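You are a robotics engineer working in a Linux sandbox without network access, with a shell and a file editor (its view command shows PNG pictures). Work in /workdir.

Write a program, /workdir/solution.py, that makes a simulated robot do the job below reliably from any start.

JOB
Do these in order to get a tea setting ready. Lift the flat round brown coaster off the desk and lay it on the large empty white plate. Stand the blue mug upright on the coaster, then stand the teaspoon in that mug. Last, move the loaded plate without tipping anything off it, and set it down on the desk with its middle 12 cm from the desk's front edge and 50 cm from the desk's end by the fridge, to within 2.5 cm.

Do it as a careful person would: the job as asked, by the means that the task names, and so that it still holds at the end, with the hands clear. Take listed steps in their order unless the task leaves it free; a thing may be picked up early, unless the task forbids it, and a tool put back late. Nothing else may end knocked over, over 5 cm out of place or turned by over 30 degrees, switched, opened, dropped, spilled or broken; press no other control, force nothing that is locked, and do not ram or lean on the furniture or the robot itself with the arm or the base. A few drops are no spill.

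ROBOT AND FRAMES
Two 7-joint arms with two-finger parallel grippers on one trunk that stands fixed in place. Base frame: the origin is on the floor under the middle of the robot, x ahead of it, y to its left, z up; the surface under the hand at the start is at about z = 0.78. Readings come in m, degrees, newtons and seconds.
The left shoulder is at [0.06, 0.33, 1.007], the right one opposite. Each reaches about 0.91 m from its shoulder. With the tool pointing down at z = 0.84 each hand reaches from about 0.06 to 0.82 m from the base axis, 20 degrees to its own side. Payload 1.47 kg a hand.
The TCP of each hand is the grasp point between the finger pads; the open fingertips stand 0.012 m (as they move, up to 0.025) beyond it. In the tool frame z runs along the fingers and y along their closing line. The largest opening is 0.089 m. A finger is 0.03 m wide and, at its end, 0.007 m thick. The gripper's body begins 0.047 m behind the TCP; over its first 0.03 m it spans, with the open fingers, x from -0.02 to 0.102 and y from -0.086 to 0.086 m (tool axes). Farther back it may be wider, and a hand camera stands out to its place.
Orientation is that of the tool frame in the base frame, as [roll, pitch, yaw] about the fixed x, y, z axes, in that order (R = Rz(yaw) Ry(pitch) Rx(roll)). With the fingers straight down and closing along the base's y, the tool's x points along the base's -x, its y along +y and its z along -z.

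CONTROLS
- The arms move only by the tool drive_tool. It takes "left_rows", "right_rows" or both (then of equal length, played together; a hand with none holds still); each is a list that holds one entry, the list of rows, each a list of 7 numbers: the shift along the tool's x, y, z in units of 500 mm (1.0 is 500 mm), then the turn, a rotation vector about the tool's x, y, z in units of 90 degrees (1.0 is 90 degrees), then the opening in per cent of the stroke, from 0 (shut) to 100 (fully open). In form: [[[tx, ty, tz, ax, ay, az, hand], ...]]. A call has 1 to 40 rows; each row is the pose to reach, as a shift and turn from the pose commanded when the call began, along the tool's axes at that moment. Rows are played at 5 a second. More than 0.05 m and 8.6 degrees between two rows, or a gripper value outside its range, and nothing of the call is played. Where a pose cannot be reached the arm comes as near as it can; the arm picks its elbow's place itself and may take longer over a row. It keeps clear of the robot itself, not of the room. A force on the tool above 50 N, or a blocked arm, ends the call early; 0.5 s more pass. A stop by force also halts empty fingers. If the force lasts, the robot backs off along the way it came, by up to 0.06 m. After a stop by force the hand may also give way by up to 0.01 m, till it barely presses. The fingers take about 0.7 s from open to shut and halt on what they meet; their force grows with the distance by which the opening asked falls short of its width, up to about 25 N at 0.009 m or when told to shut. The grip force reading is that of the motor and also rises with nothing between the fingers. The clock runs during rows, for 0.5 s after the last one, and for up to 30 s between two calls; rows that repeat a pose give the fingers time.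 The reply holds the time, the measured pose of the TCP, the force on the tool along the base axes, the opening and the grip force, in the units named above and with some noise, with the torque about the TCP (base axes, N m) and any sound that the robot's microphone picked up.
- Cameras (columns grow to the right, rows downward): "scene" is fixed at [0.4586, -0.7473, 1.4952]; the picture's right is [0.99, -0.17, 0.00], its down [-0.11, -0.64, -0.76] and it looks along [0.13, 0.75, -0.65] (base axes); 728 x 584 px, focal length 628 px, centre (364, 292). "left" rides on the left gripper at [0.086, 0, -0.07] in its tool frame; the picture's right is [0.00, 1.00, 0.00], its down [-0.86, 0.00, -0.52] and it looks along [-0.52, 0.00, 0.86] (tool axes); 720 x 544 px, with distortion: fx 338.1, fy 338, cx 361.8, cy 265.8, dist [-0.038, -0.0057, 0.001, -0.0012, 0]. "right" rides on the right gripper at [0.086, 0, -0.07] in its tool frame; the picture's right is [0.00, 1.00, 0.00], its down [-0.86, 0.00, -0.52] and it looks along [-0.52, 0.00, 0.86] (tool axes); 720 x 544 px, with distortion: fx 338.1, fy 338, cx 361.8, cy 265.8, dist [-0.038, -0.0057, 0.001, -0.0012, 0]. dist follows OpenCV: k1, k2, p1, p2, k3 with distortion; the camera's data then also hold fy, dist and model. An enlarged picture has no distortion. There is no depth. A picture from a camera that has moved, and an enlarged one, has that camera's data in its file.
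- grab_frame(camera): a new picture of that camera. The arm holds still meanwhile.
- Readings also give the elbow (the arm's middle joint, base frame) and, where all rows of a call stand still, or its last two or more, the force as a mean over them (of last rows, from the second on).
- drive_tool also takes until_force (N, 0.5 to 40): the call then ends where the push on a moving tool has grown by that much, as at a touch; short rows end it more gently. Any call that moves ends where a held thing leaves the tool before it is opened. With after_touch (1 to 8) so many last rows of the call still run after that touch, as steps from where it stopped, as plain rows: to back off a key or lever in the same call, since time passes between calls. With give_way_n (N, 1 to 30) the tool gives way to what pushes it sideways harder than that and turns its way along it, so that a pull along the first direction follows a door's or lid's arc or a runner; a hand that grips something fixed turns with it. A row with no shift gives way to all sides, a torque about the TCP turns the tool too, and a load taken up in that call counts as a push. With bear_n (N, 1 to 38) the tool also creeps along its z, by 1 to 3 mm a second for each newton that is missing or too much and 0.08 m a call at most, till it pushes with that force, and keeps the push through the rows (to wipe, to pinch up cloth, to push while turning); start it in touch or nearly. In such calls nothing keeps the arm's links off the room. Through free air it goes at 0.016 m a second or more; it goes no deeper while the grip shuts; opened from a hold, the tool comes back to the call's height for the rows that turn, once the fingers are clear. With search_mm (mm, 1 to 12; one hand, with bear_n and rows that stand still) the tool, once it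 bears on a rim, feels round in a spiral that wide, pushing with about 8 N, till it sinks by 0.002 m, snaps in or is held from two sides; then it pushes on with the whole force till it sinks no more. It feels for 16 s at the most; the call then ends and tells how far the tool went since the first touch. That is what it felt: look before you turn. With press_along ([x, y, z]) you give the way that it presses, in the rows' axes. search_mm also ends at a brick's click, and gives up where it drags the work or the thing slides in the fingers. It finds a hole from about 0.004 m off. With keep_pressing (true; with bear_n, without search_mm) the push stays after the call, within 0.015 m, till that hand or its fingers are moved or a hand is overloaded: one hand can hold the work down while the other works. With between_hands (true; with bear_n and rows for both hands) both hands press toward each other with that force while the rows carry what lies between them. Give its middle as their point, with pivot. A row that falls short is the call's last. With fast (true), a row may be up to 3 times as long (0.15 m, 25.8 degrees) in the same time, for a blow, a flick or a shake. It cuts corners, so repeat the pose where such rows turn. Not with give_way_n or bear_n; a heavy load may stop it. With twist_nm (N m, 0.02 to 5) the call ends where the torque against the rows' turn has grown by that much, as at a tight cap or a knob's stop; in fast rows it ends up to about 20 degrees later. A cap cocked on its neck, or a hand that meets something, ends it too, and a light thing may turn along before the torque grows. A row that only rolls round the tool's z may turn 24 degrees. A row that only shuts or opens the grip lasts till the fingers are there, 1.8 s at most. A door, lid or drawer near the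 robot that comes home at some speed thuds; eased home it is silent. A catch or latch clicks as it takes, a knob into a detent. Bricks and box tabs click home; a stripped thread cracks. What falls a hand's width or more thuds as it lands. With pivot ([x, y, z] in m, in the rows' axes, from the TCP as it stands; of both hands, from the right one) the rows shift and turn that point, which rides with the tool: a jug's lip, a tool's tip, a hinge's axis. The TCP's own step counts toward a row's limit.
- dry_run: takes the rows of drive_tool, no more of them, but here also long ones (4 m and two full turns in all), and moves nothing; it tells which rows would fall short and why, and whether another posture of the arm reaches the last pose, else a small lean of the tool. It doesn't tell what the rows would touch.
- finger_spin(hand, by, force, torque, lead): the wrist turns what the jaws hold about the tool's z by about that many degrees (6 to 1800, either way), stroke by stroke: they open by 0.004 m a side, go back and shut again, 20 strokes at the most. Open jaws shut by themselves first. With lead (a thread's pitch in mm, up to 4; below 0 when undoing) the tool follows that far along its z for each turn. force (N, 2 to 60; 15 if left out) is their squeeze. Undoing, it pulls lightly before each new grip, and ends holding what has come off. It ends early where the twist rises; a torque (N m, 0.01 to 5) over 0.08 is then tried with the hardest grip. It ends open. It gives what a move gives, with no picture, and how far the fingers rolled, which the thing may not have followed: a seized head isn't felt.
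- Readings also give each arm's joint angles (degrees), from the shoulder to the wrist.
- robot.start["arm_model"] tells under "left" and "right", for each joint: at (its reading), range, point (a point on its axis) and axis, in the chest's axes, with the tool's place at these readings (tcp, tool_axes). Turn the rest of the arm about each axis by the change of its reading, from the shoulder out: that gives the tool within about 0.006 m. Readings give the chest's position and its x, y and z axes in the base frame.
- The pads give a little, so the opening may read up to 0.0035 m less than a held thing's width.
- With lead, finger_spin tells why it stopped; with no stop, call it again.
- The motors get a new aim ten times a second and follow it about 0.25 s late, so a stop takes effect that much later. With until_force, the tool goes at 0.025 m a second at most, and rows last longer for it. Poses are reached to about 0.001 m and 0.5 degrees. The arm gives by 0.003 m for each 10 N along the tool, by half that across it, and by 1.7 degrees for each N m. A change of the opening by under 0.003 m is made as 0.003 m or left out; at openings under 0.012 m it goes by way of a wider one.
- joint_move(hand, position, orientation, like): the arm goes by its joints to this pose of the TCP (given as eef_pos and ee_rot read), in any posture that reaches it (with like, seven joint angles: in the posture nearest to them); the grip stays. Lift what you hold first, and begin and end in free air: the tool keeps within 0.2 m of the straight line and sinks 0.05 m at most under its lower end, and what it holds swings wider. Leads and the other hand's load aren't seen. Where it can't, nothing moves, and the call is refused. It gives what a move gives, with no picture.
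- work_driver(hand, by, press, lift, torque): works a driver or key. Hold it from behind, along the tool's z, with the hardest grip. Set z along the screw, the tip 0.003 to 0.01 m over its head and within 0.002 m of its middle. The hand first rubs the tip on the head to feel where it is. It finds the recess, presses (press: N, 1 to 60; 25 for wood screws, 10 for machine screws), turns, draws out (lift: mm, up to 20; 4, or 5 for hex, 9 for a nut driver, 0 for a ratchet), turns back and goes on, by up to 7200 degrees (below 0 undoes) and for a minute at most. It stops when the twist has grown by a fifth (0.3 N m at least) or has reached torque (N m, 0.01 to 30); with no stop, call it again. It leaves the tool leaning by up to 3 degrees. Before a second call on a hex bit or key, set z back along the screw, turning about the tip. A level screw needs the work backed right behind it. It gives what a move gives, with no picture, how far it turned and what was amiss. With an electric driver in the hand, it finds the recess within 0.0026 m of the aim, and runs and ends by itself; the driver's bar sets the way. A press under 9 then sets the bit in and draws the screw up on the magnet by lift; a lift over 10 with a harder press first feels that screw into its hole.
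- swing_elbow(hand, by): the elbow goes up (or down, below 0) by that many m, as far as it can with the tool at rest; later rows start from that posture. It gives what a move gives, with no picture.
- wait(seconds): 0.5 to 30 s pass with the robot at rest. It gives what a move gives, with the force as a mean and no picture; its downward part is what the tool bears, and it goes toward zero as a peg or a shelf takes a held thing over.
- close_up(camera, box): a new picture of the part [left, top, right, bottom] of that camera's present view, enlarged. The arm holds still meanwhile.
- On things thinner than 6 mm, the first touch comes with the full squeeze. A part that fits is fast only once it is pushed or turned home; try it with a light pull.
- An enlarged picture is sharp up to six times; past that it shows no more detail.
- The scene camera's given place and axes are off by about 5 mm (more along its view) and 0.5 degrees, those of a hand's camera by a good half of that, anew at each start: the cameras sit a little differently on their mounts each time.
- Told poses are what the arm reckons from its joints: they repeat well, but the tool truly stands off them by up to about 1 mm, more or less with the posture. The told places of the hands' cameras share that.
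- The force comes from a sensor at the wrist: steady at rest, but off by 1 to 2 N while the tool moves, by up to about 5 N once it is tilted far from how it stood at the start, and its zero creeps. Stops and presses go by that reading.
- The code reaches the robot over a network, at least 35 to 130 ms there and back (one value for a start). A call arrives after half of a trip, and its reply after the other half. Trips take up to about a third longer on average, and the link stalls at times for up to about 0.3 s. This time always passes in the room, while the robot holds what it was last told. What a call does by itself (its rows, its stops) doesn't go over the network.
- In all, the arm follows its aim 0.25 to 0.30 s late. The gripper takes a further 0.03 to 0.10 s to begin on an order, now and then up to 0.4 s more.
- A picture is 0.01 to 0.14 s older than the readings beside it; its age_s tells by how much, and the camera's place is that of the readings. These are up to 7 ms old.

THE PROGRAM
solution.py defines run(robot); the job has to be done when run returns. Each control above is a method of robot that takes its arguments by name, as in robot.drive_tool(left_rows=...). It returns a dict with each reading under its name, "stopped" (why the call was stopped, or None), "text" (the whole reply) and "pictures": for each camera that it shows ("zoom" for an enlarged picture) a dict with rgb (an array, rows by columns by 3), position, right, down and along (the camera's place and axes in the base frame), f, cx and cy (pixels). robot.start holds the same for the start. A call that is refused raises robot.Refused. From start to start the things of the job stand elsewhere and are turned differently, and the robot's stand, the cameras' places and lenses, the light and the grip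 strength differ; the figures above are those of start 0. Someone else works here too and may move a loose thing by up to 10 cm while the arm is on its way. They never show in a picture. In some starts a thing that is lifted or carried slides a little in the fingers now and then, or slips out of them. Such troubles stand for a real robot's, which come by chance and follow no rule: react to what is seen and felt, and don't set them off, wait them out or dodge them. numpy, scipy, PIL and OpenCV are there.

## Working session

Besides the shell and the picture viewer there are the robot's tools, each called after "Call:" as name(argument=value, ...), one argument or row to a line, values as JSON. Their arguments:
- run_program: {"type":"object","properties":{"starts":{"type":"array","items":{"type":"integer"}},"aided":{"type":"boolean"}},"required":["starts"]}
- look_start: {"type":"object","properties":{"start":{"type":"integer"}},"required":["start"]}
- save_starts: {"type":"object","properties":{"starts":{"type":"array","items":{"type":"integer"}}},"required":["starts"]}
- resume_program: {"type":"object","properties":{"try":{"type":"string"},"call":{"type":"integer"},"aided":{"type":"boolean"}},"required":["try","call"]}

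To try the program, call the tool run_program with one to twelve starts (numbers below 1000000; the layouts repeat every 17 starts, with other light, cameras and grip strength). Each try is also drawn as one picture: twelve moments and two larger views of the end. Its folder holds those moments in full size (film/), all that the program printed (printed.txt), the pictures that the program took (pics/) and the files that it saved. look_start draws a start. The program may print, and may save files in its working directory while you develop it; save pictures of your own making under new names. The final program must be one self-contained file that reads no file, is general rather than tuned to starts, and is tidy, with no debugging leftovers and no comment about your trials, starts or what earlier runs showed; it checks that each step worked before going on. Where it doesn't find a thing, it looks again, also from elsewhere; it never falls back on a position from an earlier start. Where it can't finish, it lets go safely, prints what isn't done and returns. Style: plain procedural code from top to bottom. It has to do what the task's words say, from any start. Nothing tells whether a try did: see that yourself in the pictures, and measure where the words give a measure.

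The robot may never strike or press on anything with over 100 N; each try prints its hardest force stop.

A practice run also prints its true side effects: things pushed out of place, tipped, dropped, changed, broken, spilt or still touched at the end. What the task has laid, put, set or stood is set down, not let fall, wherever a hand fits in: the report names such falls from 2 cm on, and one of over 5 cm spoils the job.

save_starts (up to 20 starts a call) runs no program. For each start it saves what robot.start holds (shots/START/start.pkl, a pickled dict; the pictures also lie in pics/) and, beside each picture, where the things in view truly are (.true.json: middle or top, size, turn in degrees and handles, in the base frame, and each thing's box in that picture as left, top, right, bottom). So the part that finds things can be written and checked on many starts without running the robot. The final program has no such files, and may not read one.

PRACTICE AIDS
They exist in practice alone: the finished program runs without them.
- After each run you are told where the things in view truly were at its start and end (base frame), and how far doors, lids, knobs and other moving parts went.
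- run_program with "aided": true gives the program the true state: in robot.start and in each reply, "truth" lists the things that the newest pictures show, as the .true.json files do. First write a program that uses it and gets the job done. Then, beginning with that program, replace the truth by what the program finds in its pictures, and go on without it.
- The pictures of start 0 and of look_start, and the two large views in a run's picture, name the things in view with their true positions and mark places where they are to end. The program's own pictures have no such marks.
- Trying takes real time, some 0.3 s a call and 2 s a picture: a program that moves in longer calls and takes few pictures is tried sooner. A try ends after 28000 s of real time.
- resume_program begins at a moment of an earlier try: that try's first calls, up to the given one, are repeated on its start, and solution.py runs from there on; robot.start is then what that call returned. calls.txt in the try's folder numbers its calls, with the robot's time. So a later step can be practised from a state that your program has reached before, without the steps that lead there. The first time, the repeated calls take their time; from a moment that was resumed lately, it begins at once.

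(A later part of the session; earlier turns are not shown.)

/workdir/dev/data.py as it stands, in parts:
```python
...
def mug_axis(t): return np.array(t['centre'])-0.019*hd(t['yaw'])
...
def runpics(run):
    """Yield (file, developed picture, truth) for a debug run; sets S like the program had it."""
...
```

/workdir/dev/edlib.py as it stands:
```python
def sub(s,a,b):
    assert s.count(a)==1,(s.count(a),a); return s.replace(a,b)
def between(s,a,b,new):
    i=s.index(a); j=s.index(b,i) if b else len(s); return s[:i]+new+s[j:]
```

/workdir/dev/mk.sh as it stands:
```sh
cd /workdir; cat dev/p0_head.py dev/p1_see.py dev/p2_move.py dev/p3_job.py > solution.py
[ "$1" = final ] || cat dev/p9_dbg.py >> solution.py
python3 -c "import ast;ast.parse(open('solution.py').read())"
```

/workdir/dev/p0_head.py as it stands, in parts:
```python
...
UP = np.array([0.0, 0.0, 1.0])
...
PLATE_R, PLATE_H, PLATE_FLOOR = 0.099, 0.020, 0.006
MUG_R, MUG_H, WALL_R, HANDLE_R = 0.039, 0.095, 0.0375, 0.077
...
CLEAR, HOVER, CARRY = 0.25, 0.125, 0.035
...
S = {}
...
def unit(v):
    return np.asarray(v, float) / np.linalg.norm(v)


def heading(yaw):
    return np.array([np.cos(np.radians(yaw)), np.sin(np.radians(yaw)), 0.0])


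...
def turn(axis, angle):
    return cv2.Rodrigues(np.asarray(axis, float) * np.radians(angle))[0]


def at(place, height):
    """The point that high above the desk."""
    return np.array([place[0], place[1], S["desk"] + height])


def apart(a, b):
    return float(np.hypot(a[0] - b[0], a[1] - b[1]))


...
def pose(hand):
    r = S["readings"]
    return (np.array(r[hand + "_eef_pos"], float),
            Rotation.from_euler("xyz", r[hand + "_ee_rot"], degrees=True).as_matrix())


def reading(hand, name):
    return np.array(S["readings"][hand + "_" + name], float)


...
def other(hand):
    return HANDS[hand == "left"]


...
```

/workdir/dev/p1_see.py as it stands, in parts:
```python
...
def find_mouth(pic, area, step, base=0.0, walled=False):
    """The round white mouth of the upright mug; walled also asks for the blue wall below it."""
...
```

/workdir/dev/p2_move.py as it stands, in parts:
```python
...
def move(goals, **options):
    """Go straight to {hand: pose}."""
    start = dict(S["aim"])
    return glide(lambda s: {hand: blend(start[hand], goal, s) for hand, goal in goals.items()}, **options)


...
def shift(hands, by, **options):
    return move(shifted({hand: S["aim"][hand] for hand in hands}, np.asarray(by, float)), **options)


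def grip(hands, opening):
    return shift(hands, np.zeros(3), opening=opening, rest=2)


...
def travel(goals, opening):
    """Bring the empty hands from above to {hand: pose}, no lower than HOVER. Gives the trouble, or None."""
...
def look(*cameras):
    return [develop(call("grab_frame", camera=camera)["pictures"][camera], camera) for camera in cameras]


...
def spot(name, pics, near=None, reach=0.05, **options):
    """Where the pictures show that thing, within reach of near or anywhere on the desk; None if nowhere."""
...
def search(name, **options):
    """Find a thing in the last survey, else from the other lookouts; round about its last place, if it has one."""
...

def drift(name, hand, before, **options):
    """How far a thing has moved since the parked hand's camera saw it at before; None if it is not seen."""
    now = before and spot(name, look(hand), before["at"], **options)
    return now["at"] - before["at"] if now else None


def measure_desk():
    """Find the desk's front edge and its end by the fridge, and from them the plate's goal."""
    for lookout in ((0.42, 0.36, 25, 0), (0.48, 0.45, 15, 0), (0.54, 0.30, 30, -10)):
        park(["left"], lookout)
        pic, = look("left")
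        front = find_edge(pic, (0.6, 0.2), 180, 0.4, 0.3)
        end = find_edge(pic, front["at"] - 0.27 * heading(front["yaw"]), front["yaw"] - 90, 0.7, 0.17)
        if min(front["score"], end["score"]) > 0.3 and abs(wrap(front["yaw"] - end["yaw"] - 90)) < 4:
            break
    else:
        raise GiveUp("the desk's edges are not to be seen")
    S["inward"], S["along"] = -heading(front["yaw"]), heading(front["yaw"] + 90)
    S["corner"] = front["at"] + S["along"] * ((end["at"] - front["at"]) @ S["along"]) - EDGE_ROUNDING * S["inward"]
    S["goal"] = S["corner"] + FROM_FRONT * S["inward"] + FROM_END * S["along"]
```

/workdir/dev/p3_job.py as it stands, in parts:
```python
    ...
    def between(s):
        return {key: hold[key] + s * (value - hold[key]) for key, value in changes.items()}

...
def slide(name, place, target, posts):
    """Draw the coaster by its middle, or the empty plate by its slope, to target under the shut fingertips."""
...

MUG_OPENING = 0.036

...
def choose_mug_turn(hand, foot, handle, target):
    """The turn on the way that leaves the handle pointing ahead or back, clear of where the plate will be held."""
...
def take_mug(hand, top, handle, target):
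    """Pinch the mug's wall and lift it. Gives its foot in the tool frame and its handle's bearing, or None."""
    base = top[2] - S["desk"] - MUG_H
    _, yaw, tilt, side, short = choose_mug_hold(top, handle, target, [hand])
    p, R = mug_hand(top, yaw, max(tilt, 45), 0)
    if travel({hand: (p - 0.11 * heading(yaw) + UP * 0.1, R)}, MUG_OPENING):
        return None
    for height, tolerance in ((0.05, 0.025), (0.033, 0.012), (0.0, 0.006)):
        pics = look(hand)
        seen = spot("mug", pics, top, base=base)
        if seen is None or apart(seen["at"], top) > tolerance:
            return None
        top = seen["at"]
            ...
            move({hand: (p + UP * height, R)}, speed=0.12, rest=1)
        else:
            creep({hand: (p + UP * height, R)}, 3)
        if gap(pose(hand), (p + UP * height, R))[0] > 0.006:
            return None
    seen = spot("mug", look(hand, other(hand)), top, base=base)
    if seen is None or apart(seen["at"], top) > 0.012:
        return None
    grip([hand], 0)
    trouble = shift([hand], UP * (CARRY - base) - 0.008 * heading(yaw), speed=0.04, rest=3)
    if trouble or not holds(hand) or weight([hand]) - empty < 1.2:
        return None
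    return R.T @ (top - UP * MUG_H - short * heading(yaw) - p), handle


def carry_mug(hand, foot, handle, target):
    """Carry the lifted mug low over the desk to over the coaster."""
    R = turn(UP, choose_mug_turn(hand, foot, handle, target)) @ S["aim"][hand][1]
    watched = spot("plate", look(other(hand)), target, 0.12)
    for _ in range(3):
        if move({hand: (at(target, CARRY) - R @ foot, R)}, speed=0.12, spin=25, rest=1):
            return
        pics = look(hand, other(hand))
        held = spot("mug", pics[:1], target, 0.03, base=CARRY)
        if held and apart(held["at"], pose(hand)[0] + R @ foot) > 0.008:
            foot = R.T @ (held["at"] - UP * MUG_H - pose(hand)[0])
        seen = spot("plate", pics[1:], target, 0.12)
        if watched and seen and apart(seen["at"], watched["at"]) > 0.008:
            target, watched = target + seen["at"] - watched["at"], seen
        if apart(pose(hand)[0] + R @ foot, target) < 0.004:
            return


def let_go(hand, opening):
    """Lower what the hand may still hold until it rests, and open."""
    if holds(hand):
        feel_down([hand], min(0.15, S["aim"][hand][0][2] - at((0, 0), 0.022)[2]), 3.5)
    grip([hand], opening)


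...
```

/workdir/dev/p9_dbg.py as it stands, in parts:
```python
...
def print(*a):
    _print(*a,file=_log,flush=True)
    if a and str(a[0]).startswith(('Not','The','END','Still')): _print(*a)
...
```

View /workdir/dev/m.png

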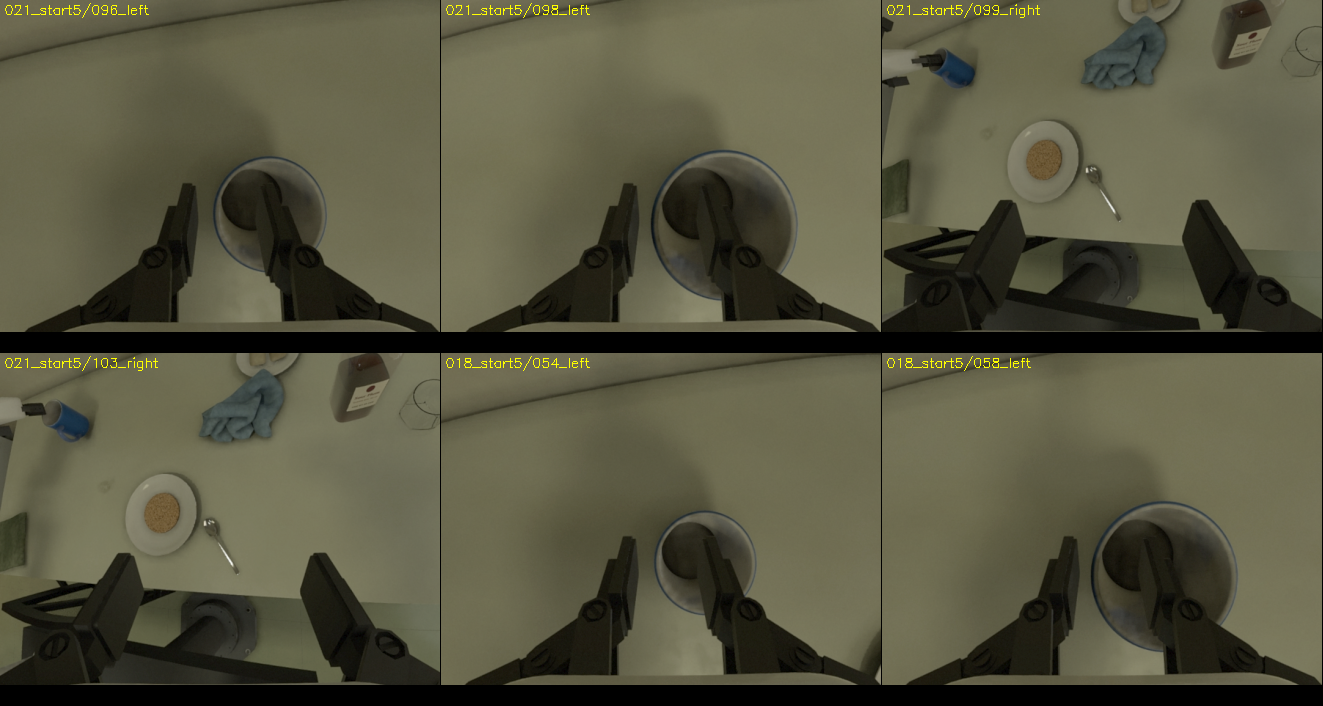

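```bash
cd /workdir; cat > dev/t21.py <<'EOF'
import glob,re,sys
for run in sorted(sum((glob.glob('runs/%s_*'%a) for a in sys.argv[1:]),[])):
    L=open(run+'/log.txt').read().split('\n'); out=[]; T=None
    for l in L:
        m=re.match(r'\s+T teaspoon \[(.*?)\] (\S+) tilt (\d+) \[(\S+),',l)
        if m: T=m
        m=re.match(r'#\d+ t(\d+) (\S+) . p\[\S+ \S+ (\S+)\].* o(\S+)',l)
        if m and T:
            w=m.group(2)
            if w.startswith('take_spoon') and float(m.group(4))<0.015: out.append('|| t%s'%m.group(1))
            if (w.startswith('take_spoon') and float(m.group(4))<0.015) or w.startswith(('go_between','insert_spoon')) and float(m.group(4))<0.015:
                out.append('%s/%d/%.1f%s'%(T.group(3),1000*(float(m.group(3))-float(T.group(1).split(',')[2])),1000*float(m.group(4)),'!'+m.group(1) if 'left the tool' in l else ''))
    print(run[5:],' '.join(out))
EOF
python3 dev/t21.py 016 017 018 019
```

```text
Traceback (most recent call last):
  File "/workdir/dev/t21.py", line 11, in <module>
    if (w.startswith('take_spoon') and float(m.group(4))<0.015) or w.startswith(('go_between','insert_spoon')) and float(m.group(4))<0.015:
                                                                                                                   ~~~~~^^^^^^^^^^^^
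ValueError: could not convert string to float: 'n'
```

```bash
cd /workdir; sed -i 's/\\\].\* o(\\S+)/\\].*? o(0\\S+)/' dev/t21.py; python3 dev/t21.py 016 017 018 019
```

```text
016_start0 || t119 3/17/8.4 3/17/8.4 3/18/8.4 75/27/8.4 75/28/8.4 80/28/8.1 79/28/8.1
016_start12 || t126 4/18/8.3 4/18/8.3 4/17/8.3 75/31/8.3 75/32/8.3 75/32/8.3 74/31/8.3
016_start13 || t119 3/17/7.9 13/45/0.0!122 || t183 18/18/7.9 18/17/7.9 20/17/7.9 77/25/7.9 77/26/7.9 100/24/2.9 100/24/2.9 || t251 65/-19/0.0 || t286 65/-19/0.0 || t321 65/-16/3.1 65/-30/3.1 65/-30/3.1 65/49/3.1 65/146/3.1 73/141/3.1 67/39/3.1
016_start2 || t148 6/18/8.4 6/18/8.4 6/20/8.4 82/32/8.4 82/32/8.4 82/32/8.4 80/31/8.4
016_start3 || t133 9/17/8.3 9/18/8.3 9/18/8.3 9/17/8.3 76/32/8.3 76/31/8.3 76/32/8.3 75/31/8.3
016_start7 || t122 0/18/8.4 1/18/8.4 1/18/8.4 75/29/8.4 75/30/8.4 75/29/8.4 74/29/8.4
017_start0 || t135 6/18/8.4 6/17/8.4 6/18/8.4 76/28/8.4 76/28/8.4 76/28/8.4 76/28/8.4
017_start12 || t137 2/18/8.8 2/18/8.8 2/18/8.8 75/33/8.8 75/33/8.8 75/34/8.8 74/33/8.8
017_start13 || t144 4/17/7.9 5/43/0.0!146 || t181 6/18/7.9 5/43/0.0!183 || t221 7/18/7.9 7/21/7.9 6/21/7.9 81/25/7.9 80/25/7.9 80/24/7.9 80/25/7.9
017_start7 || t122 0/18/8.4 0/18/8.4 1/18/8.4 1/18/8.4 75/30/8.4 75/30/8.4 75/30/8.4 75/29/8.4
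018_start2 || t122 4/19/8.4 4/18/8.4 4/17/8.4 4/18/8.4 75/32/8.4 75/31/8.4 76/28/8.4 75/28/8.4
018_start3 || t144 0/18/8.3 0/18/8.3 0/18/8.3 0/17/8.3 75/31/8.3 75/32/8.3 75/32/8.3 74/31/8.3
018_start4 || t128 0/17/8.5 0/17/8.5 0/17/8.5 75/28/8.5 75/28/8.5 75/29/8.5 74/28/8.5
018_start5 || t118 1/17/8.5 1/18/8.5 1/17/8.5 1/17/8.5 75/27/8.5 75/27/8.5 78/26/8.0 77/26/8.0
018_start6 || t114 0/17/8.4 0/17/8.4 1/17/8.4 75/30/8.4 75/30/8.4 75/30/8.4 74/29/8.4
018_start8 || t119 0/18/8.3 0/17/8.3 0/17/8.3 75/30/8.3 75/30/8.3 75/30/8.3 74/29/8.3
019_start1 || t151 0/18/8.7 0/17/8.7 0/17/8.7 75/33/8.7 75/33/8.7 75/33/8.7 73/32/8.7
019_start10 || t119 1/17/7.9 1/17/7.9 1/17/7.9 1/17/7.9 75/26/7.9 75/25/7.9 75/25/7.9 75/25/7.9
019_start11 || t120 0/17/8.8 0/18/8.8 18/42/0.0!126 || t167 91/17/3.3 91/17/3.3 91/17/3.3 99/43/3.3 99/43/3.3 99/43/3.3 99/40/2.9
019_start14 || t119 1/18/8.6 1/18/8.6 1/17/8.6 75/30/8.6 75/29/8.6 75/29/8.6 74/29/8.6
019_start15 || t153 0/18/8.7 0/18/8.7 3/19/8.7 3/19/8.7 77/33/8.7 77/33/8.7 77/34/8.7 76/32/8.7
019_start16 || t120 1/18/8.8 1/18/8.8 18/43/0.0!124 || t162 0/48/0.0!162 || t198 0/18/8.4 0/18/8.4 0/17/8.4 76/30/8.4 75/30/8.4 76/31/8.4 74/30/8.4
019_start9 || t138 2/18/8.5 2/17/8.5 2/18/8.5 75/30/8.5 75/31/8.5 75/30/8.5 74/30/8.5
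```

```bash
cd /workdir; cat > /tmp/ed.py <<'EOF'
exec(open('dev/edlib.py').read())
s=open('dev/p3_job.py').read()
s=sub(s,'''    """Pinch the mug's wall and lift it. Gives its foot in the tool frame and its handle's bearing, or None."""''',
'''    """Pinch the mug's wall and lift it.

    Gives its foot in the tool frame, the opening of the pinch and the handle's bearing, or None.
    """''')
s=sub(s,'''    grip([hand], 0)
    trouble = shift([hand], UP * (CARRY - base)''','''    grip([hand], 0)
    width = reading(hand, "opening")
    trouble = shift([hand], UP * (CARRY - base)''')
s=sub(s,'''    return R.T @ (top - UP * MUG_H - short * heading(yaw) - p), handle
''','''    return R.T @ (top - UP * MUG_H - short * heading(yaw) - p), width, handle
''')
s=between(s,'def carry_mug','def let_go','''def held_foot(hand, foot):
    """The carried mug's foot in the tool frame, by where that hand's camera finds its mouth."""
    (p, R), pics = pose(hand), look(hand)
    expected = p + R @ foot
    hits = [spot("mug", pics, expected, 0.03, base=expected[2] - S["desk"] - sag) for sag in np.arange(-4, 26, 4) / 1000]
    seen = max(filter(None, hits), key=lambda hit: hit["score"], default=None)
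    return R.T @ (seen["at"] - UP * MUG_H - p) if seen else foot


def carry_mug(hand, foot, width, handle, target):
    """Carry the lifted mug low over the desk up to the plate and on to over the coaster, while it does not slide."""
    turned = turn(UP, choose_mug_turn(hand, foot, handle, target)) @ S["aim"][hand][1]
    way = at(pose(hand)[0] + pose(hand)[1] @ foot, 0) - at(target, 0)
    short_of = min(np.linalg.norm(way), PLATE_R + MUG_R + 0.03) * unit(way)
    watched, taken = spot("plate", look(other(hand)), target, 0.12), foot
    for stage in range(5):
        foot = held_foot(hand, foot)
        if abs(reading(hand, "opening") - width) > 0.0025 or (turned @ (taken - foot))[2] > 0.011:
            return
        moved = drift("plate", other(hand), watched) if stage else None
        place = target + short_of * (stage == 0) + (moved if moved is not None and np.hypot(*moved[:2]) > 0.008 else 0)
        if stage and apart(pose(hand)[0] + turned @ foot, place) < 0.004:
            return
        if move({hand: (at(place, CARRY) - turned @ foot, turned)}, speed=0.12, spin=25, rest=1):
            return


''')
open('dev/p3_job.py','w').write(s)
s=open('dev/p2_move.py').read()
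s=between(s,'def drift','def measure_desk','''def drift(name, hand, before, **options):
    """How far a thing has moved since the parked hand's camera saw it at before; None if it is not seen."""
    now = before and spot(name, look(hand), before["at"], 0.12 if name == "plate" else 0.05, **options)
    return now["at"] - before["at"] if now else None


''')
open('dev/p2_move.py','w').write(s)
EOF
python3 /tmp/ed.py; sh dev/mk.sh; cat > dev/t22.py <<'EOF'
import sys,re,time
for f in('p0_head','p1_see','p2_move','p3_job','data'): exec(open(f'dev/{f}.py').read())
for run in sorted(glob.glob('runs/01[789]_*')):
    run=os.path.basename(run)
    L=open(f'runs/{run}/log.txt').read()
    ns=[int(m) for m in re.findall(r'see mug carry_mug\S+ . #(\d+)',L)]
    for f,n,get,T in runpics(run):
        if n in ns[:1]:
            pic=get(); c=mug_axis(T['mug']); base=T['mug']['centre'][2]-0.0475-0.78
            hs=[find_mouth(pic,(c[0]-.03,c[0]+.03,c[1]-.03,c[1]+.03),0.0012,base-s/1000) for s in range(-12,26,4)]
            b=max(hs,key=lambda h:h['score'])
            print(run,'base %.3f'%base,' '.join('%.2f'%h['score'] for h in hs),np.rint((b['at']-c-UP*.0475)*1000))
EOF
python3 dev/t22.py
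```

```text
017_start0 base 0.030 0.81 0.82 0.83 0.83 0.82 0.82 0.81 0.82 0.80 0.77 [-3.  5. -0.]
017_start12 base 0.034 0.69 0.74 0.77 0.80 0.87 0.88 0.86 0.79 0.69 0.66 [-7. -3. -8.]
017_start13 base 0.034 0.59 0.65 0.73 0.79 0.82 0.82 0.76 0.71 0.66 0.64 [ 1.  4. -4.]
017_start7 base 0.033 0.71 0.73 0.78 0.80 0.78 0.74 0.72 0.70 0.67 0.67 [ 7.  0. -0.]
018_start2 base 0.034 0.74 0.78 0.79 0.80 0.78 0.78 0.78 0.76 0.73 0.73 [ 0.  0. -0.]
018_start3 base 0.034 0.79 0.84 0.88 0.85 0.81 0.78 0.70 0.64 0.60 0.56 [5. 0. 4.]
018_start4 base 0.034 0.60 0.68 0.75 0.82 0.87 0.88 0.88 0.83 0.79 0.72 [ -7.  -3. -12.]
018_start5 base 0.032 0.77 0.81 0.82 0.86 0.88 0.85 0.78 0.71 0.70 0.70 [-7. -5. -4.]
018_start6 base 0.034 0.60 0.64 0.70 0.75 0.80 0.83 0.78 0.73 0.65 0.62 [ 4.  5. -8.]
018_start8 base 0.033 0.76 0.81 0.82 0.84 0.81 0.81 0.83 0.81 0.77 0.74 [-2.  1. -0.]
019_start1 base 0.035 0.71 0.75 0.80 0.85 0.85 0.84 0.82 0.76 0.68 0.65 [ 1.  1. -0.]
019_start10 base 0.035 0.73 0.75 0.78 0.81 0.84 0.85 0.84 0.80 0.78 0.75 [-3. -2. -8.]
019_start11 base 0.034 0.71 0.79 0.82 0.88 0.86 0.79 0.70 0.70 0.68 0.63 [-7. -6. -0.]
019_start14 base 0.034 0.77 0.82 0.82 0.85 0.84 0.79 0.83 0.82 0.79 0.75 [ 3.  3. -0.]
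019_start15 base 0.030 0.70 0.72 0.75 0.79 0.80 0.80 0.79 0.78 0.77 0.74 [-1.  0. -8.]
019_start16 base 0.034 0.66 0.75 0.82 0.80 0.80 0.77 0.74 0.68 0.67 0.66 [-2.  0.  4.]
019_start9 base 0.034 0.65 0.69 0.73 0.80 0.81 0.79 0.77 0.79 0.79 0.77 [ 3.  0. -4.]
```

```bash
cd /workdir; cat > /tmp/ed.py <<'EOF'
exec(open('dev/edlib.py').read())
s=open('dev/p3_job.py').read()
s=between(s,'def held_foot','def let_go','''def carry_mug(hand, foot, width, handle, target):
    """Carry the lifted mug low up to the plate, and on to over the coaster unless it has slid in the fingers."""
    R = turn(UP, choose_mug_turn(hand, foot, handle, target)) @ S["aim"][hand][1]
    back = at(pose(hand)[0] + pose(hand)[1] @ foot, 0) - at(target, 0)
    place = target + min(np.linalg.norm(back), PLATE_R + MUG_R + 0.03) * unit(back)
    watched = spot("plate", look(other(hand)), target, 0.12)
    for _ in range(4):
        if abs(reading(hand, "opening") - width) > 0.0025:
            return
        if move({hand: (at(place, MUG_OVER_RIM) - R @ foot, R)}, speed=0.12, spin=25, rest=1):
            return
        held = spot("mug", look(hand), place, 0.03, base=MUG_OVER_RIM)
        if held and apart(held["at"], place) > 0.008:
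            foot = R.T @ (held["at"] - UP * MUG_H - pose(hand)[0])
        moved = drift("plate", other(hand), watched)
        place = target + moved if moved is not None and np.linalg.norm(moved) > 0.008 else target
        if apart(pose(hand)[0] + R @ foot, place) < 0.004:
            return


''')
s=sub(s,'MUG_OPENING = 0.036','MUG_OPENING, MUG_OVER_RIM = 0.036, 0.044')
open('dev/p3_job.py','w').write(s)
EOF
python3 /tmp/ed.py; sh dev/mk.sh; cat dev/sum.py
```

```text
# summary of runs: sum.py 016 017
import sys,glob,re,numpy as np
for pre in sys.argv[1:]:
  for d in sorted(glob.glob(f'/workdir/runs/{pre}_*'),key=lambda d:int(d.split('start')[-1])):
    L=open(d+'/log.txt').read().split('\n')
    n=lambda p:sum(bool(re.search(p,l)) for l in L)
    ev=[]
    for l in L:
        if 'STOP' in l and 'as much as was asked' not in l: ev.append(l.split()[0]+' '+l.split()[2].split(':')[0]+' '+l.split('STOP')[1][11:70])
        if 'REFUSED' in l or 'LOW ELBOW' in l or ' TXT ' in l: ev.append(l.strip()[:110])
        if l.endswith('NONE') and 'stand_mug:' not in l.split('<')[0]: ev.append(' '.join(l.split()[1:]))
        m=re.search(r'err \[(-?\d+) (-?\d+)\]',l)
        if m and np.hypot(*map(float,m.groups()))>8 and 'handle_b' not in l: ev.append(' '.join(l.split()[1:]))
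    print(d.split('/')[-1],'tries c%d m%d s%d p%d'%(n(r'^#.*travel.*settle_pair')-n('choose_plate_hold'),n(r'^#.*travel.*take_mug'),n(r'^#.*travel.*take_spoon'),n('choose_plate_hold')),'streak',[round(float(l.split()[-1]),2) for l in L if 'streak_in' in l],[l for l in L if l.startswith(('Not','The','END','Still'))])
    for e in ev[:14]: print('     ',e)
```

Call:
run_program(
  starts=[100,101,102,103,104,105,106,107,108,109,110,111],
  aided=true,
)

```text
start 100: the program ran to its end; ended at 261 s after 166 calls; force stops 0; side effects: none; picture: runs/022_start100/film.png
truly, at the start (base frame, m): coaster middle [0.472, 0.152, 0.783], turned 148.0 degrees; side plate middle [0.549, -0.159, 0.79], turned -99.0 degrees; mug middle [0.828, -0.006, 0.827], turned 164.0 degrees; teaspoon middle [0.482, -0.327, 0.787], turned 18.0 degrees; desk top fridge end top [0.69, 0.21, 0.78], turned -90.0 degrees
truly, at the end (base frame, m): coaster middle [0.461, 0.12, 0.789], turned 150.0 degrees; side plate middle [0.461, 0.121, 0.79], turned -99.0 degrees; mug middle [0.447, 0.129, 0.84], turned 154.0 degrees; teaspoon middle [0.474, 0.138, 0.862], turned -114.0 degrees; desk top fridge end top [0.69, 0.21, 0.78], turned -90.0 degrees; green rag middle [0.453, 0.509, 0.787], its own corners [[0.347, 0.581, 0.783], [0.349, 0.566, 0.79], [0.526, 0.6, 0.79], [0.525, 0.603, 0.783]], 53% lying open; plum drink bottle middle [0.73, -0.55, 0.881], turned -82.0 degrees
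truly, parts that move: chair seat turns from 0 (shut) to 360 (open) degrees: 0 at the start, 0 to 0 on the way, 0 at the end; top desk drawer slides from 0 (shut) to 340 (open) mm: 0 at the start, 0 to 0 on the way, 0 at the end; wide desk drawer slides from 0 (shut) to 340 (open) mm: 0 at the start, 0 to 0 on the way, 0 at the end
The tea setting is ready.
END calls 166 t 261.0

start 101: the program ran to its end; ended at 218 s after 145 calls; force stops 0; side effects: none; picture: runs/022_start101/film.png
truly, at the start (base frame, m): coaster middle [0.427, 0.333, 0.783], turned -41.0 degrees; side plate middle [0.544, -0.013, 0.79], turned 99.0 degrees; mug middle [0.758, 0.025, 0.827], turned 15.0 degrees; teaspoon middle [0.591, -0.285, 0.787], turned 113.0 degrees; desk top fridge end top [0.69, 0.21, 0.78], turned -90.0 degrees
truly, at the end (base frame, m): coaster middle [0.467, 0.127, 0.789], turned -39.0 degrees; side plate middle [0.463, 0.123, 0.79], turned 100.0 degrees; mug middle [0.489, 0.132, 0.84], turned 6.0 degrees; teaspoon middle [0.475, 0.15, 0.862], turned -92.0 degrees; desk top fridge end top [0.69, 0.21, 0.78], turned -90.0 degrees; green rag middle [0.453, 0.509, 0.787], its own corners [[0.346, 0.581, 0.783], [0.349, 0.566, 0.79], [0.526, 0.6, 0.79], [0.525, 0.603, 0.783]], 53% lying open; plum drink bottle middle [0.73, -0.55, 0.881], turned -82.0 degrees
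truly, parts that move: chair seat turns from 0 (shut) to 360 (open) degrees: 0 at the start, 0 to 0 on the way, 0 at the end; top desk drawer slides from 0 (shut) to 340 (open) mm: 0 at the start, 0 to 0 on the way, 0 at the end
The tea setting is ready.
END calls 145 t 218.2

start 102: the program ran to its end; ended at 265 s after 188 calls; force stops 0; side effects: none; picture: runs/022_start102/film.png
truly, at the start (base frame, m): coaster middle [0.482, 0.204, 0.783], turned -38.0 degrees; side plate middle [0.594, -0.025, 0.79], turned 81.0 degrees; mug middle [0.917, 0.137, 0.827], turned -160.0 degrees; teaspoon middle [0.523, -0.289, 0.787], turned -159.0 degrees; desk top fridge end top [0.69, 0.21, 0.78], turned -90.0 degrees; green rag middle [0.453, 0.509, 0.787], its own corners [[0.346, 0.581, 0.783], [0.349, 0.566, 0.79], [0.526, 0.6, 0.79], [0.525, 0.603, 0.783]], 53% lying open
truly, at the end (base frame, m): coaster middle [0.462, 0.119, 0.789], turned -37.0 degrees; side plate middle [0.464, 0.119, 0.79], turned 81.0 degrees; mug middle [0.443, 0.124, 0.84], turned 162.0 degrees; teaspoon middle [0.463, 0.141, 0.863], turned -99.0 degrees; desk top fridge end top [0.69, 0.21, 0.78], turned -90.0 degrees; green rag middle [0.453, 0.509, 0.787], its own corners [[0.346, 0.581, 0.783], [0.349, 0.566, 0.79], [0.526, 0.6, 0.79], [0.525, 0.603, 0.783]], 53% lying open; lid middle [0.73, -0.55, 0.978], turned -82.0 degrees; plum drink bottle middle [0.73, -0.55, 0.881], turned -82.0 degrees
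truly, parts that move: chair seat turns from 0 (shut) to 360 (open) degrees: 0 at the start, 0 to 0 on the way, 0 at the end; wide desk drawer slides from 0 (shut) to 340 (open) mm: 0 at the start, 0 to 0 on the way, 0 at the end
The tea setting is ready.
END calls 188 t 265.4

start 103: the program ran to its end; ended at 213 s after 147 calls; force stops 0; side effects: none; picture: runs/022_start103/film.png
truly, at the start (base frame, m): coaster middle [0.547, 0.369, 0.783], turned -44.0 degrees; side plate middle [0.526, 0.059, 0.79], turned -170.0 degrees; mug middle [0.727, 0.079, 0.827], turned 144.0 degrees; teaspoon middle [0.489, -0.272, 0.787], turned -42.0 degrees; desk top fridge end top [0.69, 0.26, 0.78], turned -90.0 degrees
truly, at the end (base frame, m): coaster middle [0.456, 0.166, 0.789], turned -43.0 degrees; side plate middle [0.456, 0.166, 0.79], turned -171.0 degrees; mug middle [0.444, 0.175, 0.84], turned 136.0 degrees; teaspoon middle [0.454, 0.183, 0.862], turned -96.0 degrees; desk top fridge end top [0.69, 0.26, 0.78], turned -90.0 degrees; lid middle [0.73, -0.5, 0.978], turned -82.0 degrees; green rag middle [0.453, 0.559, 0.787], its own corners [[0.347, 0.631, 0.783], [0.349, 0.616, 0.79], [0.526, 0.65, 0.79], [0.525, 0.653, 0.783]], 53% lying open; plum drink bottle middle [0.73, -0.5, 0.881], turned -82.0 degrees
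truly, parts that move: wide desk drawer slides from 0 (shut) to 340 (open) mm: 0 at the start, 0 to 0 on the way, 0 at the end; chair seat turns from 0 (shut) to 360 (open) degrees: 0 at the start, 0 to 0 on the way, 0 at the end; middle desk drawer slides from 0 (shut) to 340 (open) mm: 0 at the start, 0 to 0 on the way, 0 at the end; top desk drawer slides from 0 (shut) to 340 (open) mm: 0 at the start, 0 to 0 on the way, 0 at the end
The tea setting is ready.
END calls 147 t 213.4

start 104: the program ran to its end; ended at 238 s after 168 calls; force stops 0; side effects: none; picture: runs/022_start104/film.png
truly, at the start (base frame, m): coaster middle [0.464, 0.274, 0.783], turned 6.0 degrees; side plate middle [0.486, 0.008, 0.79], turned 82.0 degrees; mug middle [0.913, 0.317, 0.827], turned 19.0 degrees; teaspoon middle [0.547, -0.304, 0.787], turned 79.0 degrees; desk top fridge end top [0.69, 0.26, 0.78], turned -90.0 degrees; green rag middle [0.453, 0.559, 0.787], its own corners [[0.347, 0.631, 0.783], [0.349, 0.616, 0.79], [0.526, 0.65, 0.79], [0.525, 0.653, 0.783]], 53% lying open
truly, at the end (base frame, m): coaster middle [0.457, 0.175, 0.789], turned 6.0 degrees; side plate middle [0.46, 0.176, 0.79], turned 82.0 degrees; mug middle [0.475, 0.169, 0.84], turned -16.0 degrees; teaspoon middle [0.461, 0.195, 0.863], turned -87.0 degrees; desk top fridge end top [0.69, 0.26, 0.78], turned -90.0 degrees; lid middle [0.73, -0.5, 0.978], turned -82.0 degrees; green rag middle [0.453, 0.559, 0.787], its own corners [[0.347, 0.631, 0.783], [0.349, 0.616, 0.79], [0.526, 0.65, 0.79], [0.525, 0.653, 0.783]], 53% lying open; plum drink bottle middle [0.73, -0.5, 0.881], turned -82.0 degrees
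truly, parts that move: chair seat turns from 0 (shut) to 360 (open) degrees: 0 at the start, 0 to 0 on the way, 0 at the end
The tea setting is ready.
END calls 168 t 238.1

start 105: the program ran to its end; ended at 258 s after 166 calls; force stops 0; side effects: none; picture: runs/022_start105/film.png
truly, at the start (base frame, m): coaster middle [0.495, 0.188, 0.783], turned -59.0 degrees; side plate middle [0.585, -0.082, 0.79], turned -171.0 degrees; mug middle [0.824, 0.156, 0.827], turned -13.0 degrees; teaspoon middle [0.65, -0.508, 0.787], turned -8.0 degrees; desk top fridge end top [0.69, 0.16, 0.78], turned -90.0 degrees
truly, at the end (base frame, m): coaster middle [0.459, 0.074, 0.789], turned -55.0 degrees; side plate middle [0.458, 0.077, 0.79], turned -166.0 degrees; mug middle [0.476, 0.064, 0.84], turned -28.0 degrees; teaspoon middle [0.462, 0.09, 0.861], turned -103.0 degrees; desk top fridge end top [0.69, 0.16, 0.78], turned -90.0 degrees; green rag middle [0.453, 0.459, 0.787], its own corners [[0.347, 0.531, 0.783], [0.349, 0.516, 0.79], [0.526, 0.55, 0.79], [0.525, 0.553, 0.783]], 53% lying open; lid middle [0.73, -0.6, 0.978], turned -82.0 degrees
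truly, parts that move: chair seat turns from 0 (shut) to 360 (open) degrees: 0 at the start, 0 to 0 on the way, 0 at the end; surface cleaner bottle trigger turns from 0 (shut) to 20 (open) degrees: -0 at the start, -0 to -0 on the way, -0 at the end
The tea setting is ready.
END calls 166 t 258.4

start 106: the program ran to its end; ended at 298 s after 210 calls; force stops 0; side effects: none; picture: runs/022_start106/film.png
truly, at the start (base frame, m): coaster middle [0.536, 0.283, 0.783], turned 141.0 degrees; side plate middle [0.428, -0.131, 0.79], turned 86.0 degrees; mug middle [0.722, 0.2, 0.827], turned -134.0 degrees; teaspoon middle [0.485, -0.456, 0.787], turned -88.0 degrees; desk top fridge end top [0.69, 0.21, 0.78], turned -90.0 degrees
truly, at the end (base frame, m): coaster middle [0.459, 0.111, 0.789], turned 128.0 degrees; side plate middle [0.46, 0.118, 0.79], turned 73.0 degrees; mug middle [0.445, 0.1, 0.84], turned -175.0 degrees; teaspoon middle [0.461, 0.113, 0.858], turned -89.0 degrees; desk top fridge end top [0.69, 0.21, 0.78], turned -90.0 degrees; green rag middle [0.453, 0.509, 0.787], its own corners [[0.347, 0.581, 0.783], [0.349, 0.566, 0.79], [0.526, 0.6, 0.79], [0.525, 0.603, 0.783]], 53% lying open; lid middle [0.73, -0.55, 0.978], turned -82.0 degrees; plum drink bottle middle [0.73, -0.55, 0.881], turned -82.0 degrees
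truly, parts that move: chair seat turns from 0 (shut) to 360 (open) degrees: 0 at the start, 0 to 0 on the way, 0 at the end; top desk drawer slides from 0 (shut) to 340 (open) mm: 0 at the start, 0 to 0 on the way, 0 at the end; middle desk drawer slides from 0 (shut) to 340 (open) mm: 0 at the start, 0 to 0 on the way, 0 at the end
The tea setting is ready.
END calls 210 t 298.1

start 107: the program ran to its end; ended at 233 s after 149 calls; force stops 0; side effects: none; picture: runs/022_start107/film.png
truly, at the start (base frame, m): coaster middle [0.575, 0.21, 0.783], turned 61.0 degrees; side plate middle [0.576, -0.081, 0.79], turned 2.0 degrees; mug middle [0.803, 0.191, 0.827], turned -158.0 degrees; teaspoon middle [0.445, -0.272, 0.787], turned 31.0 degrees; desk top fridge end top [0.69, 0.21, 0.78], turned -90.0 degrees
truly, at the end (base frame, m): coaster middle [0.465, 0.118, 0.789], turned 67.0 degrees; side plate middle [0.464, 0.118, 0.79], turned 7.0 degrees; mug middle [0.446, 0.123, 0.84], turned 176.0 degrees; teaspoon middle [0.467, 0.142, 0.862], turned -98.0 degrees; desk top fridge end top [0.69, 0.21, 0.78], turned -90.0 degrees; green rag middle [0.453, 0.509, 0.787], its own corners [[0.347, 0.581, 0.783], [0.349, 0.566, 0.79], [0.526, 0.6, 0.79], [0.525, 0.603, 0.783]], 53% lying open; lid middle [0.73, -0.55, 0.978], turned -82.0 degrees; plum drink bottle middle [0.73, -0.55, 0.881], turned -82.0 degrees
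truly, parts that move: chair seat turns from 0 (shut) to 360 (open) degrees: 0 at the start, 0 to 0 on the way, 0 at the end; top desk drawer slides from 0 (shut) to 340 (open) mm: 0 at the start, 0 to 0 on the way, 0 at the end; middle desk drawer slides from 0 (shut) to 340 (open) mm: 0 at the start, 0 to 0 on the way, 0 at the end
The tea setting is ready.
END calls 149 t 233.0

start 108: the program ran to its end; ended at 225 s after 148 calls; force stops 0; side effects: none; picture: runs/022_start108/film.png
truly, at the start (base frame, m): coaster middle [0.486, 0.264, 0.783], turned 139.0 degrees; side plate middle [0.608, -0.02, 0.79], turned 6.0 degrees; mug middle [0.79, 0.223, 0.827], turned 42.0 degrees; teaspoon middle [0.597, -0.197, 0.787], turned 165.0 degrees; desk top fridge end top [0.69, 0.26, 0.78], turned -90.0 degrees; green rag middle [0.453, 0.559, 0.787], its own corners [[0.347, 0.631, 0.783], [0.349, 0.616, 0.79], [0.526, 0.65, 0.79], [0.525, 0.653, 0.783]], 53% lying open
truly, at the end (base frame, m): coaster middle [0.456, 0.166, 0.789], turned 150.0 degrees; side plate middle [0.457, 0.169, 0.79], turned 17.0 degrees; mug middle [0.471, 0.179, 0.84], turned 34.0 degrees; teaspoon middle [0.458, 0.189, 0.861], turned -91.0 degrees; desk top fridge end top [0.69, 0.26, 0.78], turned -90.0 degrees; lid middle [0.73, -0.5, 0.978], turned -82.0 degrees; green rag middle [0.453, 0.559, 0.787], its own corners [[0.347, 0.631, 0.783], [0.349, 0.616, 0.79], [0.526, 0.65, 0.79], [0.525, 0.653, 0.783]], 53% lying open; plum drink bottle middle [0.73, -0.5, 0.881], turned -82.0 degrees
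truly, parts that move: chair seat turns from 0 (shut) to 360 (open) degrees: 0 at the start, 0 to 0 on the way, 0 at the end; surface cleaner bottle trigger turns from 0 (shut) to 20 (open) degrees: -0 at the start, -0 to -0 on the way, -0 at the end
The tea setting is ready.
END calls 148 t 225.4

start 109: the program ran to its end; ended at 231 s after 152 calls; force stops 0; side effects: none; picture: runs/022_start109/film.png
truly, at the start (base frame, m): coaster middle [0.673, 0.167, 0.783], turned 167.0 degrees; side plate middle [0.795, -0.017, 0.79], turned -179.0 degrees; mug middle [0.934, 0.175, 0.827], turned 90.0 degrees; teaspoon middle [0.492, -0.273, 0.787], turned 41.0 degrees; desk top fridge end top [0.74, 0.26, 0.78], turned -90.0 degrees
truly, at the end (base frame, m): coaster middle [0.509, 0.168, 0.789], turned 177.0 degrees; side plate middle [0.512, 0.171, 0.79], turned -173.0 degrees; mug middle [0.523, 0.177, 0.84], turned 53.0 degrees; teaspoon middle [0.516, 0.18, 0.861], turned -103.0 degrees; desk top fridge end top [0.74, 0.26, 0.78], turned -90.0 degrees; green rag middle [0.503, 0.559, 0.787], its own corners [[0.396, 0.631, 0.783], [0.399, 0.616, 0.79], [0.576, 0.65, 0.79], [0.575, 0.653, 0.783]], 53% lying open
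truly, parts that move: wide desk drawer slides from 0 (shut) to 340 (open) mm: 0 at the start, 0 to 0 on the way, 0 at the end; chair seat turns from 0 (shut) to 360 (open) degrees: 0 at the start, 0 to 0 on the way, 0 at the end; top desk drawer slides from 0 (shut) to 340 (open) mm: 0 at the start, 0 to 0 on the way, 0 at the end; surface cleaner bottle trigger turns from 0 (shut) to 20 (open) degrees: -0 at the start, -0 to -0 on the way, -0 at the end
The tea setting is ready.
END calls 152 t 231.3

start 110: the program ran to its end; ended at 215 s after 144 calls; force stops 0; side effects: none; picture: runs/022_start110/film.png
truly, at the start (base frame, m): coaster middle [0.463, 0.182, 0.783], turned -155.0 degrees; side plate middle [0.622, -0.034, 0.79], turned -95.0 degrees; mug middle [0.929, 0.256, 0.827], turned -152.0 degrees; teaspoon middle [0.437, -0.323, 0.787], turned -170.0 degrees; desk top fridge end top [0.69, 0.21, 0.78], turned -90.0 degrees
truly, at the end (base frame, m): coaster middle [0.46, 0.109, 0.789], turned -153.0 degrees; side plate middle [0.46, 0.117, 0.79], turned -95.0 degrees; mug middle [0.444, 0.105, 0.84], turned 164.0 degrees; teaspoon middle [0.466, 0.119, 0.862], turned -101.0 degrees; desk top fridge end top [0.69, 0.21, 0.78], turned -90.0 degrees; green rag middle [0.453, 0.509, 0.787], its own corners [[0.347, 0.581, 0.783], [0.349, 0.566, 0.79], [0.526, 0.6, 0.79], [0.525, 0.603, 0.783]], 53% lying open; plum drink bottle middle [0.73, -0.55, 0.881], turned -82.0 degrees
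truly, parts that move: wide desk drawer slides from 0 (shut) to 340 (open) mm: 0 at the start, 0 to 0 on the way, 0 at the end; chair seat turns from 0 (shut) to 360 (open) degrees: 0 at the start, 0 to 0 on the way, 0 at the end; top desk drawer slides from 0 (shut) to 340 (open) mm: 0 at the start, 0 to 0 on the way, 0 at the end
The tea setting is ready.
END calls 144 t 214.9

start 111: the program ran to its end; ended at 222 s after 147 calls; force stops 0; side effects: none; picture: runs/022_start111/film.png
truly, at the start (base frame, m): coaster middle [0.635, 0.304, 0.783], turned -149.0 degrees; side plate middle [0.536, -0.048, 0.79], turned 1.0 degrees; mug middle [0.744, 0.145, 0.827], turned 88.0 degrees; teaspoon middle [0.398, -0.308, 0.787], turned -127.0 degrees; desk top fridge end top [0.69, 0.21, 0.78], turned -90.0 degrees
truly, at the end (base frame, m): coaster middle [0.459, 0.127, 0.789], turned -148.0 degrees; side plate middle [0.461, 0.123, 0.79], turned 1.0 degrees; mug middle [0.476, 0.138, 0.84], turned 33.0 degrees; teaspoon middle [0.463, 0.148, 0.862], turned -98.0 degrees; desk top fridge end top [0.69, 0.21, 0.78], turned -90.0 degrees; green rag middle [0.453, 0.509, 0.787], its own corners [[0.346, 0.581, 0.783], [0.349, 0.566, 0.79], [0.526, 0.6, 0.79], [0.525, 0.603, 0.783]], 53% lying open; lid middle [0.73, -0.55, 0.978], turned -82.0 degrees; plum drink bottle middle [0.73, -0.55, 0.881], turned -82.0 degrees
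truly, parts that move: chair seat turns from 0 (shut) to 360 (open) degrees: 0 at the start, 0 to 0 on the way, 0 at the end; top desk drawer slides from 0 (shut) to 340 (open) mm: 0 at the start, 0 to 0 on the way, 0 at the end
The tea setting is ready.
END calls 147 t 221.7
```

```bash
cd /workdir; cat > dev/sum.py <<'EOF'
# summary of runs: sum.py 016 017
import sys,glob,re,numpy as np
for pre in sys.argv[1:]:
  for d in sorted(glob.glob(f'/workdir/runs/{pre}_*'),key=lambda d:int(d.split('start')[-1])):
    L=open(d+'/log.txt').read().split('\n')
    n=lambda p:sum(bool(re.search(p,l)) for l in L)
    ev=[]; T={}; low={}
    for l in L:
        m=re.match(r'\s+T (.*?) \[(.*?)\] (\S+) tilt (\d+)',l)
        if m: T[m.group(1)]=(np.array(eval(m.group(2))),float(m.group(3)),int(m.group(4)))
        if 'STOP' in l and 'as much as was asked' not in l: ev.append(l.split()[0]+' '+l.split()[2].split(':')[0]+' '+l.split('STOP')[1][11:60])
        if 'REFUSED' in l or ' TXT ' in l: ev.append(l.strip()[:110])
        if l.endswith('NONE') and 'stand_mug:' not in l.split('<')[0] and 'handle_b' not in l: ev.append(' '.join(l.split()[1:]))
        m=re.search(r'(\S+) err \[(-?\d+) (-?\d+)\]',l)
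        if m and l.split()[0]=='see' and 'handle_b' not in l:
            e=np.hypot(*map(float,m.groups()[1:]))
            if e>(20 if 'search' in l else 13): ev.append(' '.join(l.split()[1:]))
    ax=T['mug'][0]-0.019*np.array([np.cos(np.radians(T['mug'][1])),np.sin(np.radians(T['mug'][1])),0]) if 'mug' in T else 0
    off=lambda a,b:round(1000*np.hypot(*(a-b)[:2]))
    print(d.split('/')[-1],'c%d m%d s%d p%d slide%d'%(n(r'^#.*travel.*settle_pair')-n('choose_plate_hold'),n(r'^#.*travel.*take_mug'),n(r'^#.*travel.*take_spoon'),n('choose_plate_hold'),n(r'^#.*travel.*slide')),
      'off c%d m%d'%(off(T['coaster'][0],T['side plate'][0]),off(ax,T['coaster'][0])),'streak',*[round(float(l.split()[-1]),2) for l in L if 'streak_in' in l],*[l for l in L if l.startswith(('Not','Still'))])
    for e in ev[:10]: print('     ',e)
EOF
python3 dev/sum.py 022
```

```text
022_start100 c2 m1 s1 p1 slide0 off c2 m3 streak 0.08 0.09 0.25 0.24 0.17 0.17
      coaster locate:753<settle_pair:773 lr #22 NONE
022_start101 c1 m1 s1 p1 slide0 off c6 m4 streak 0.09 0.09 0.25 0.27 0.21 0.22
022_start102 c2 m2 s1 p1 slide0 off c2 m1 streak 0.09 0.1 0.26 0.27 0.19 0.2
022_start103 c1 m1 s1 p1 slide0 off c1 m4 streak 0.1 0.1 0.31 0.33 0.3 0.29
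022_start104 c2 m1 s1 p1 slide0 off c3 m1 streak 0.1 0.1 0.27 0.26 0.24 0.23
022_start105 c2 m1 s1 p1 slide0 off c3 m1 streak 0.07 0.07 0.24 0.25 0.22 0.22
      coaster locate:753<settle_pair:773 lr #22 NONE
022_start106 c1 m2 s1 p2 slide0 off c7 m10 streak 0.1 0.1 0.1 0.28 0.27 0.37 0.39 0.42
      TXT left hand out of reach, approached as far as the arm can: row 13 (row 13: joint 5, 7 at its end (1 is at t
      TXT left hand out of reach, approached as far as the arm can: row 2 (row 2: joint 5, 7 at its end (1 is at the
      TXT left hand out of reach, approached as far as the arm can: row 7 (row 7: joint 5, 7 at its end (1 is at the
022_start107 c1 m1 s1 p1 slide0 off c1 m4 streak 0.09 0.08 0.25 0.25 0.2 0.18
022_start108 c1 m1 s1 p1 slide0 off c3 m2 streak 0.08 0.08 0.3 0.29 0.26 0.26
022_start109 c1 m1 s1 p1 slide0 off c4 m7 streak 0.06 0.07 0.28 0.27 0.22 0.22
      mug search:627<lay_coaster:881 lrs #9 [0.924 0.138] 0.71 err [-10 -18]
      mug search:627<find_standing_mug:1009 lrs #39 [0.925 0.138] 0.70 err [-9 -18]
022_start110 c1 m1 s1 p1 slide0 off c8 m10 streak 0.08 0.08 0.27 0.28 0.21 0.2
022_start111 c1 m1 s1 p1 slide0 off c4 m1 streak 0.1 0.1 0.3 0.28 0.21 0.19
```

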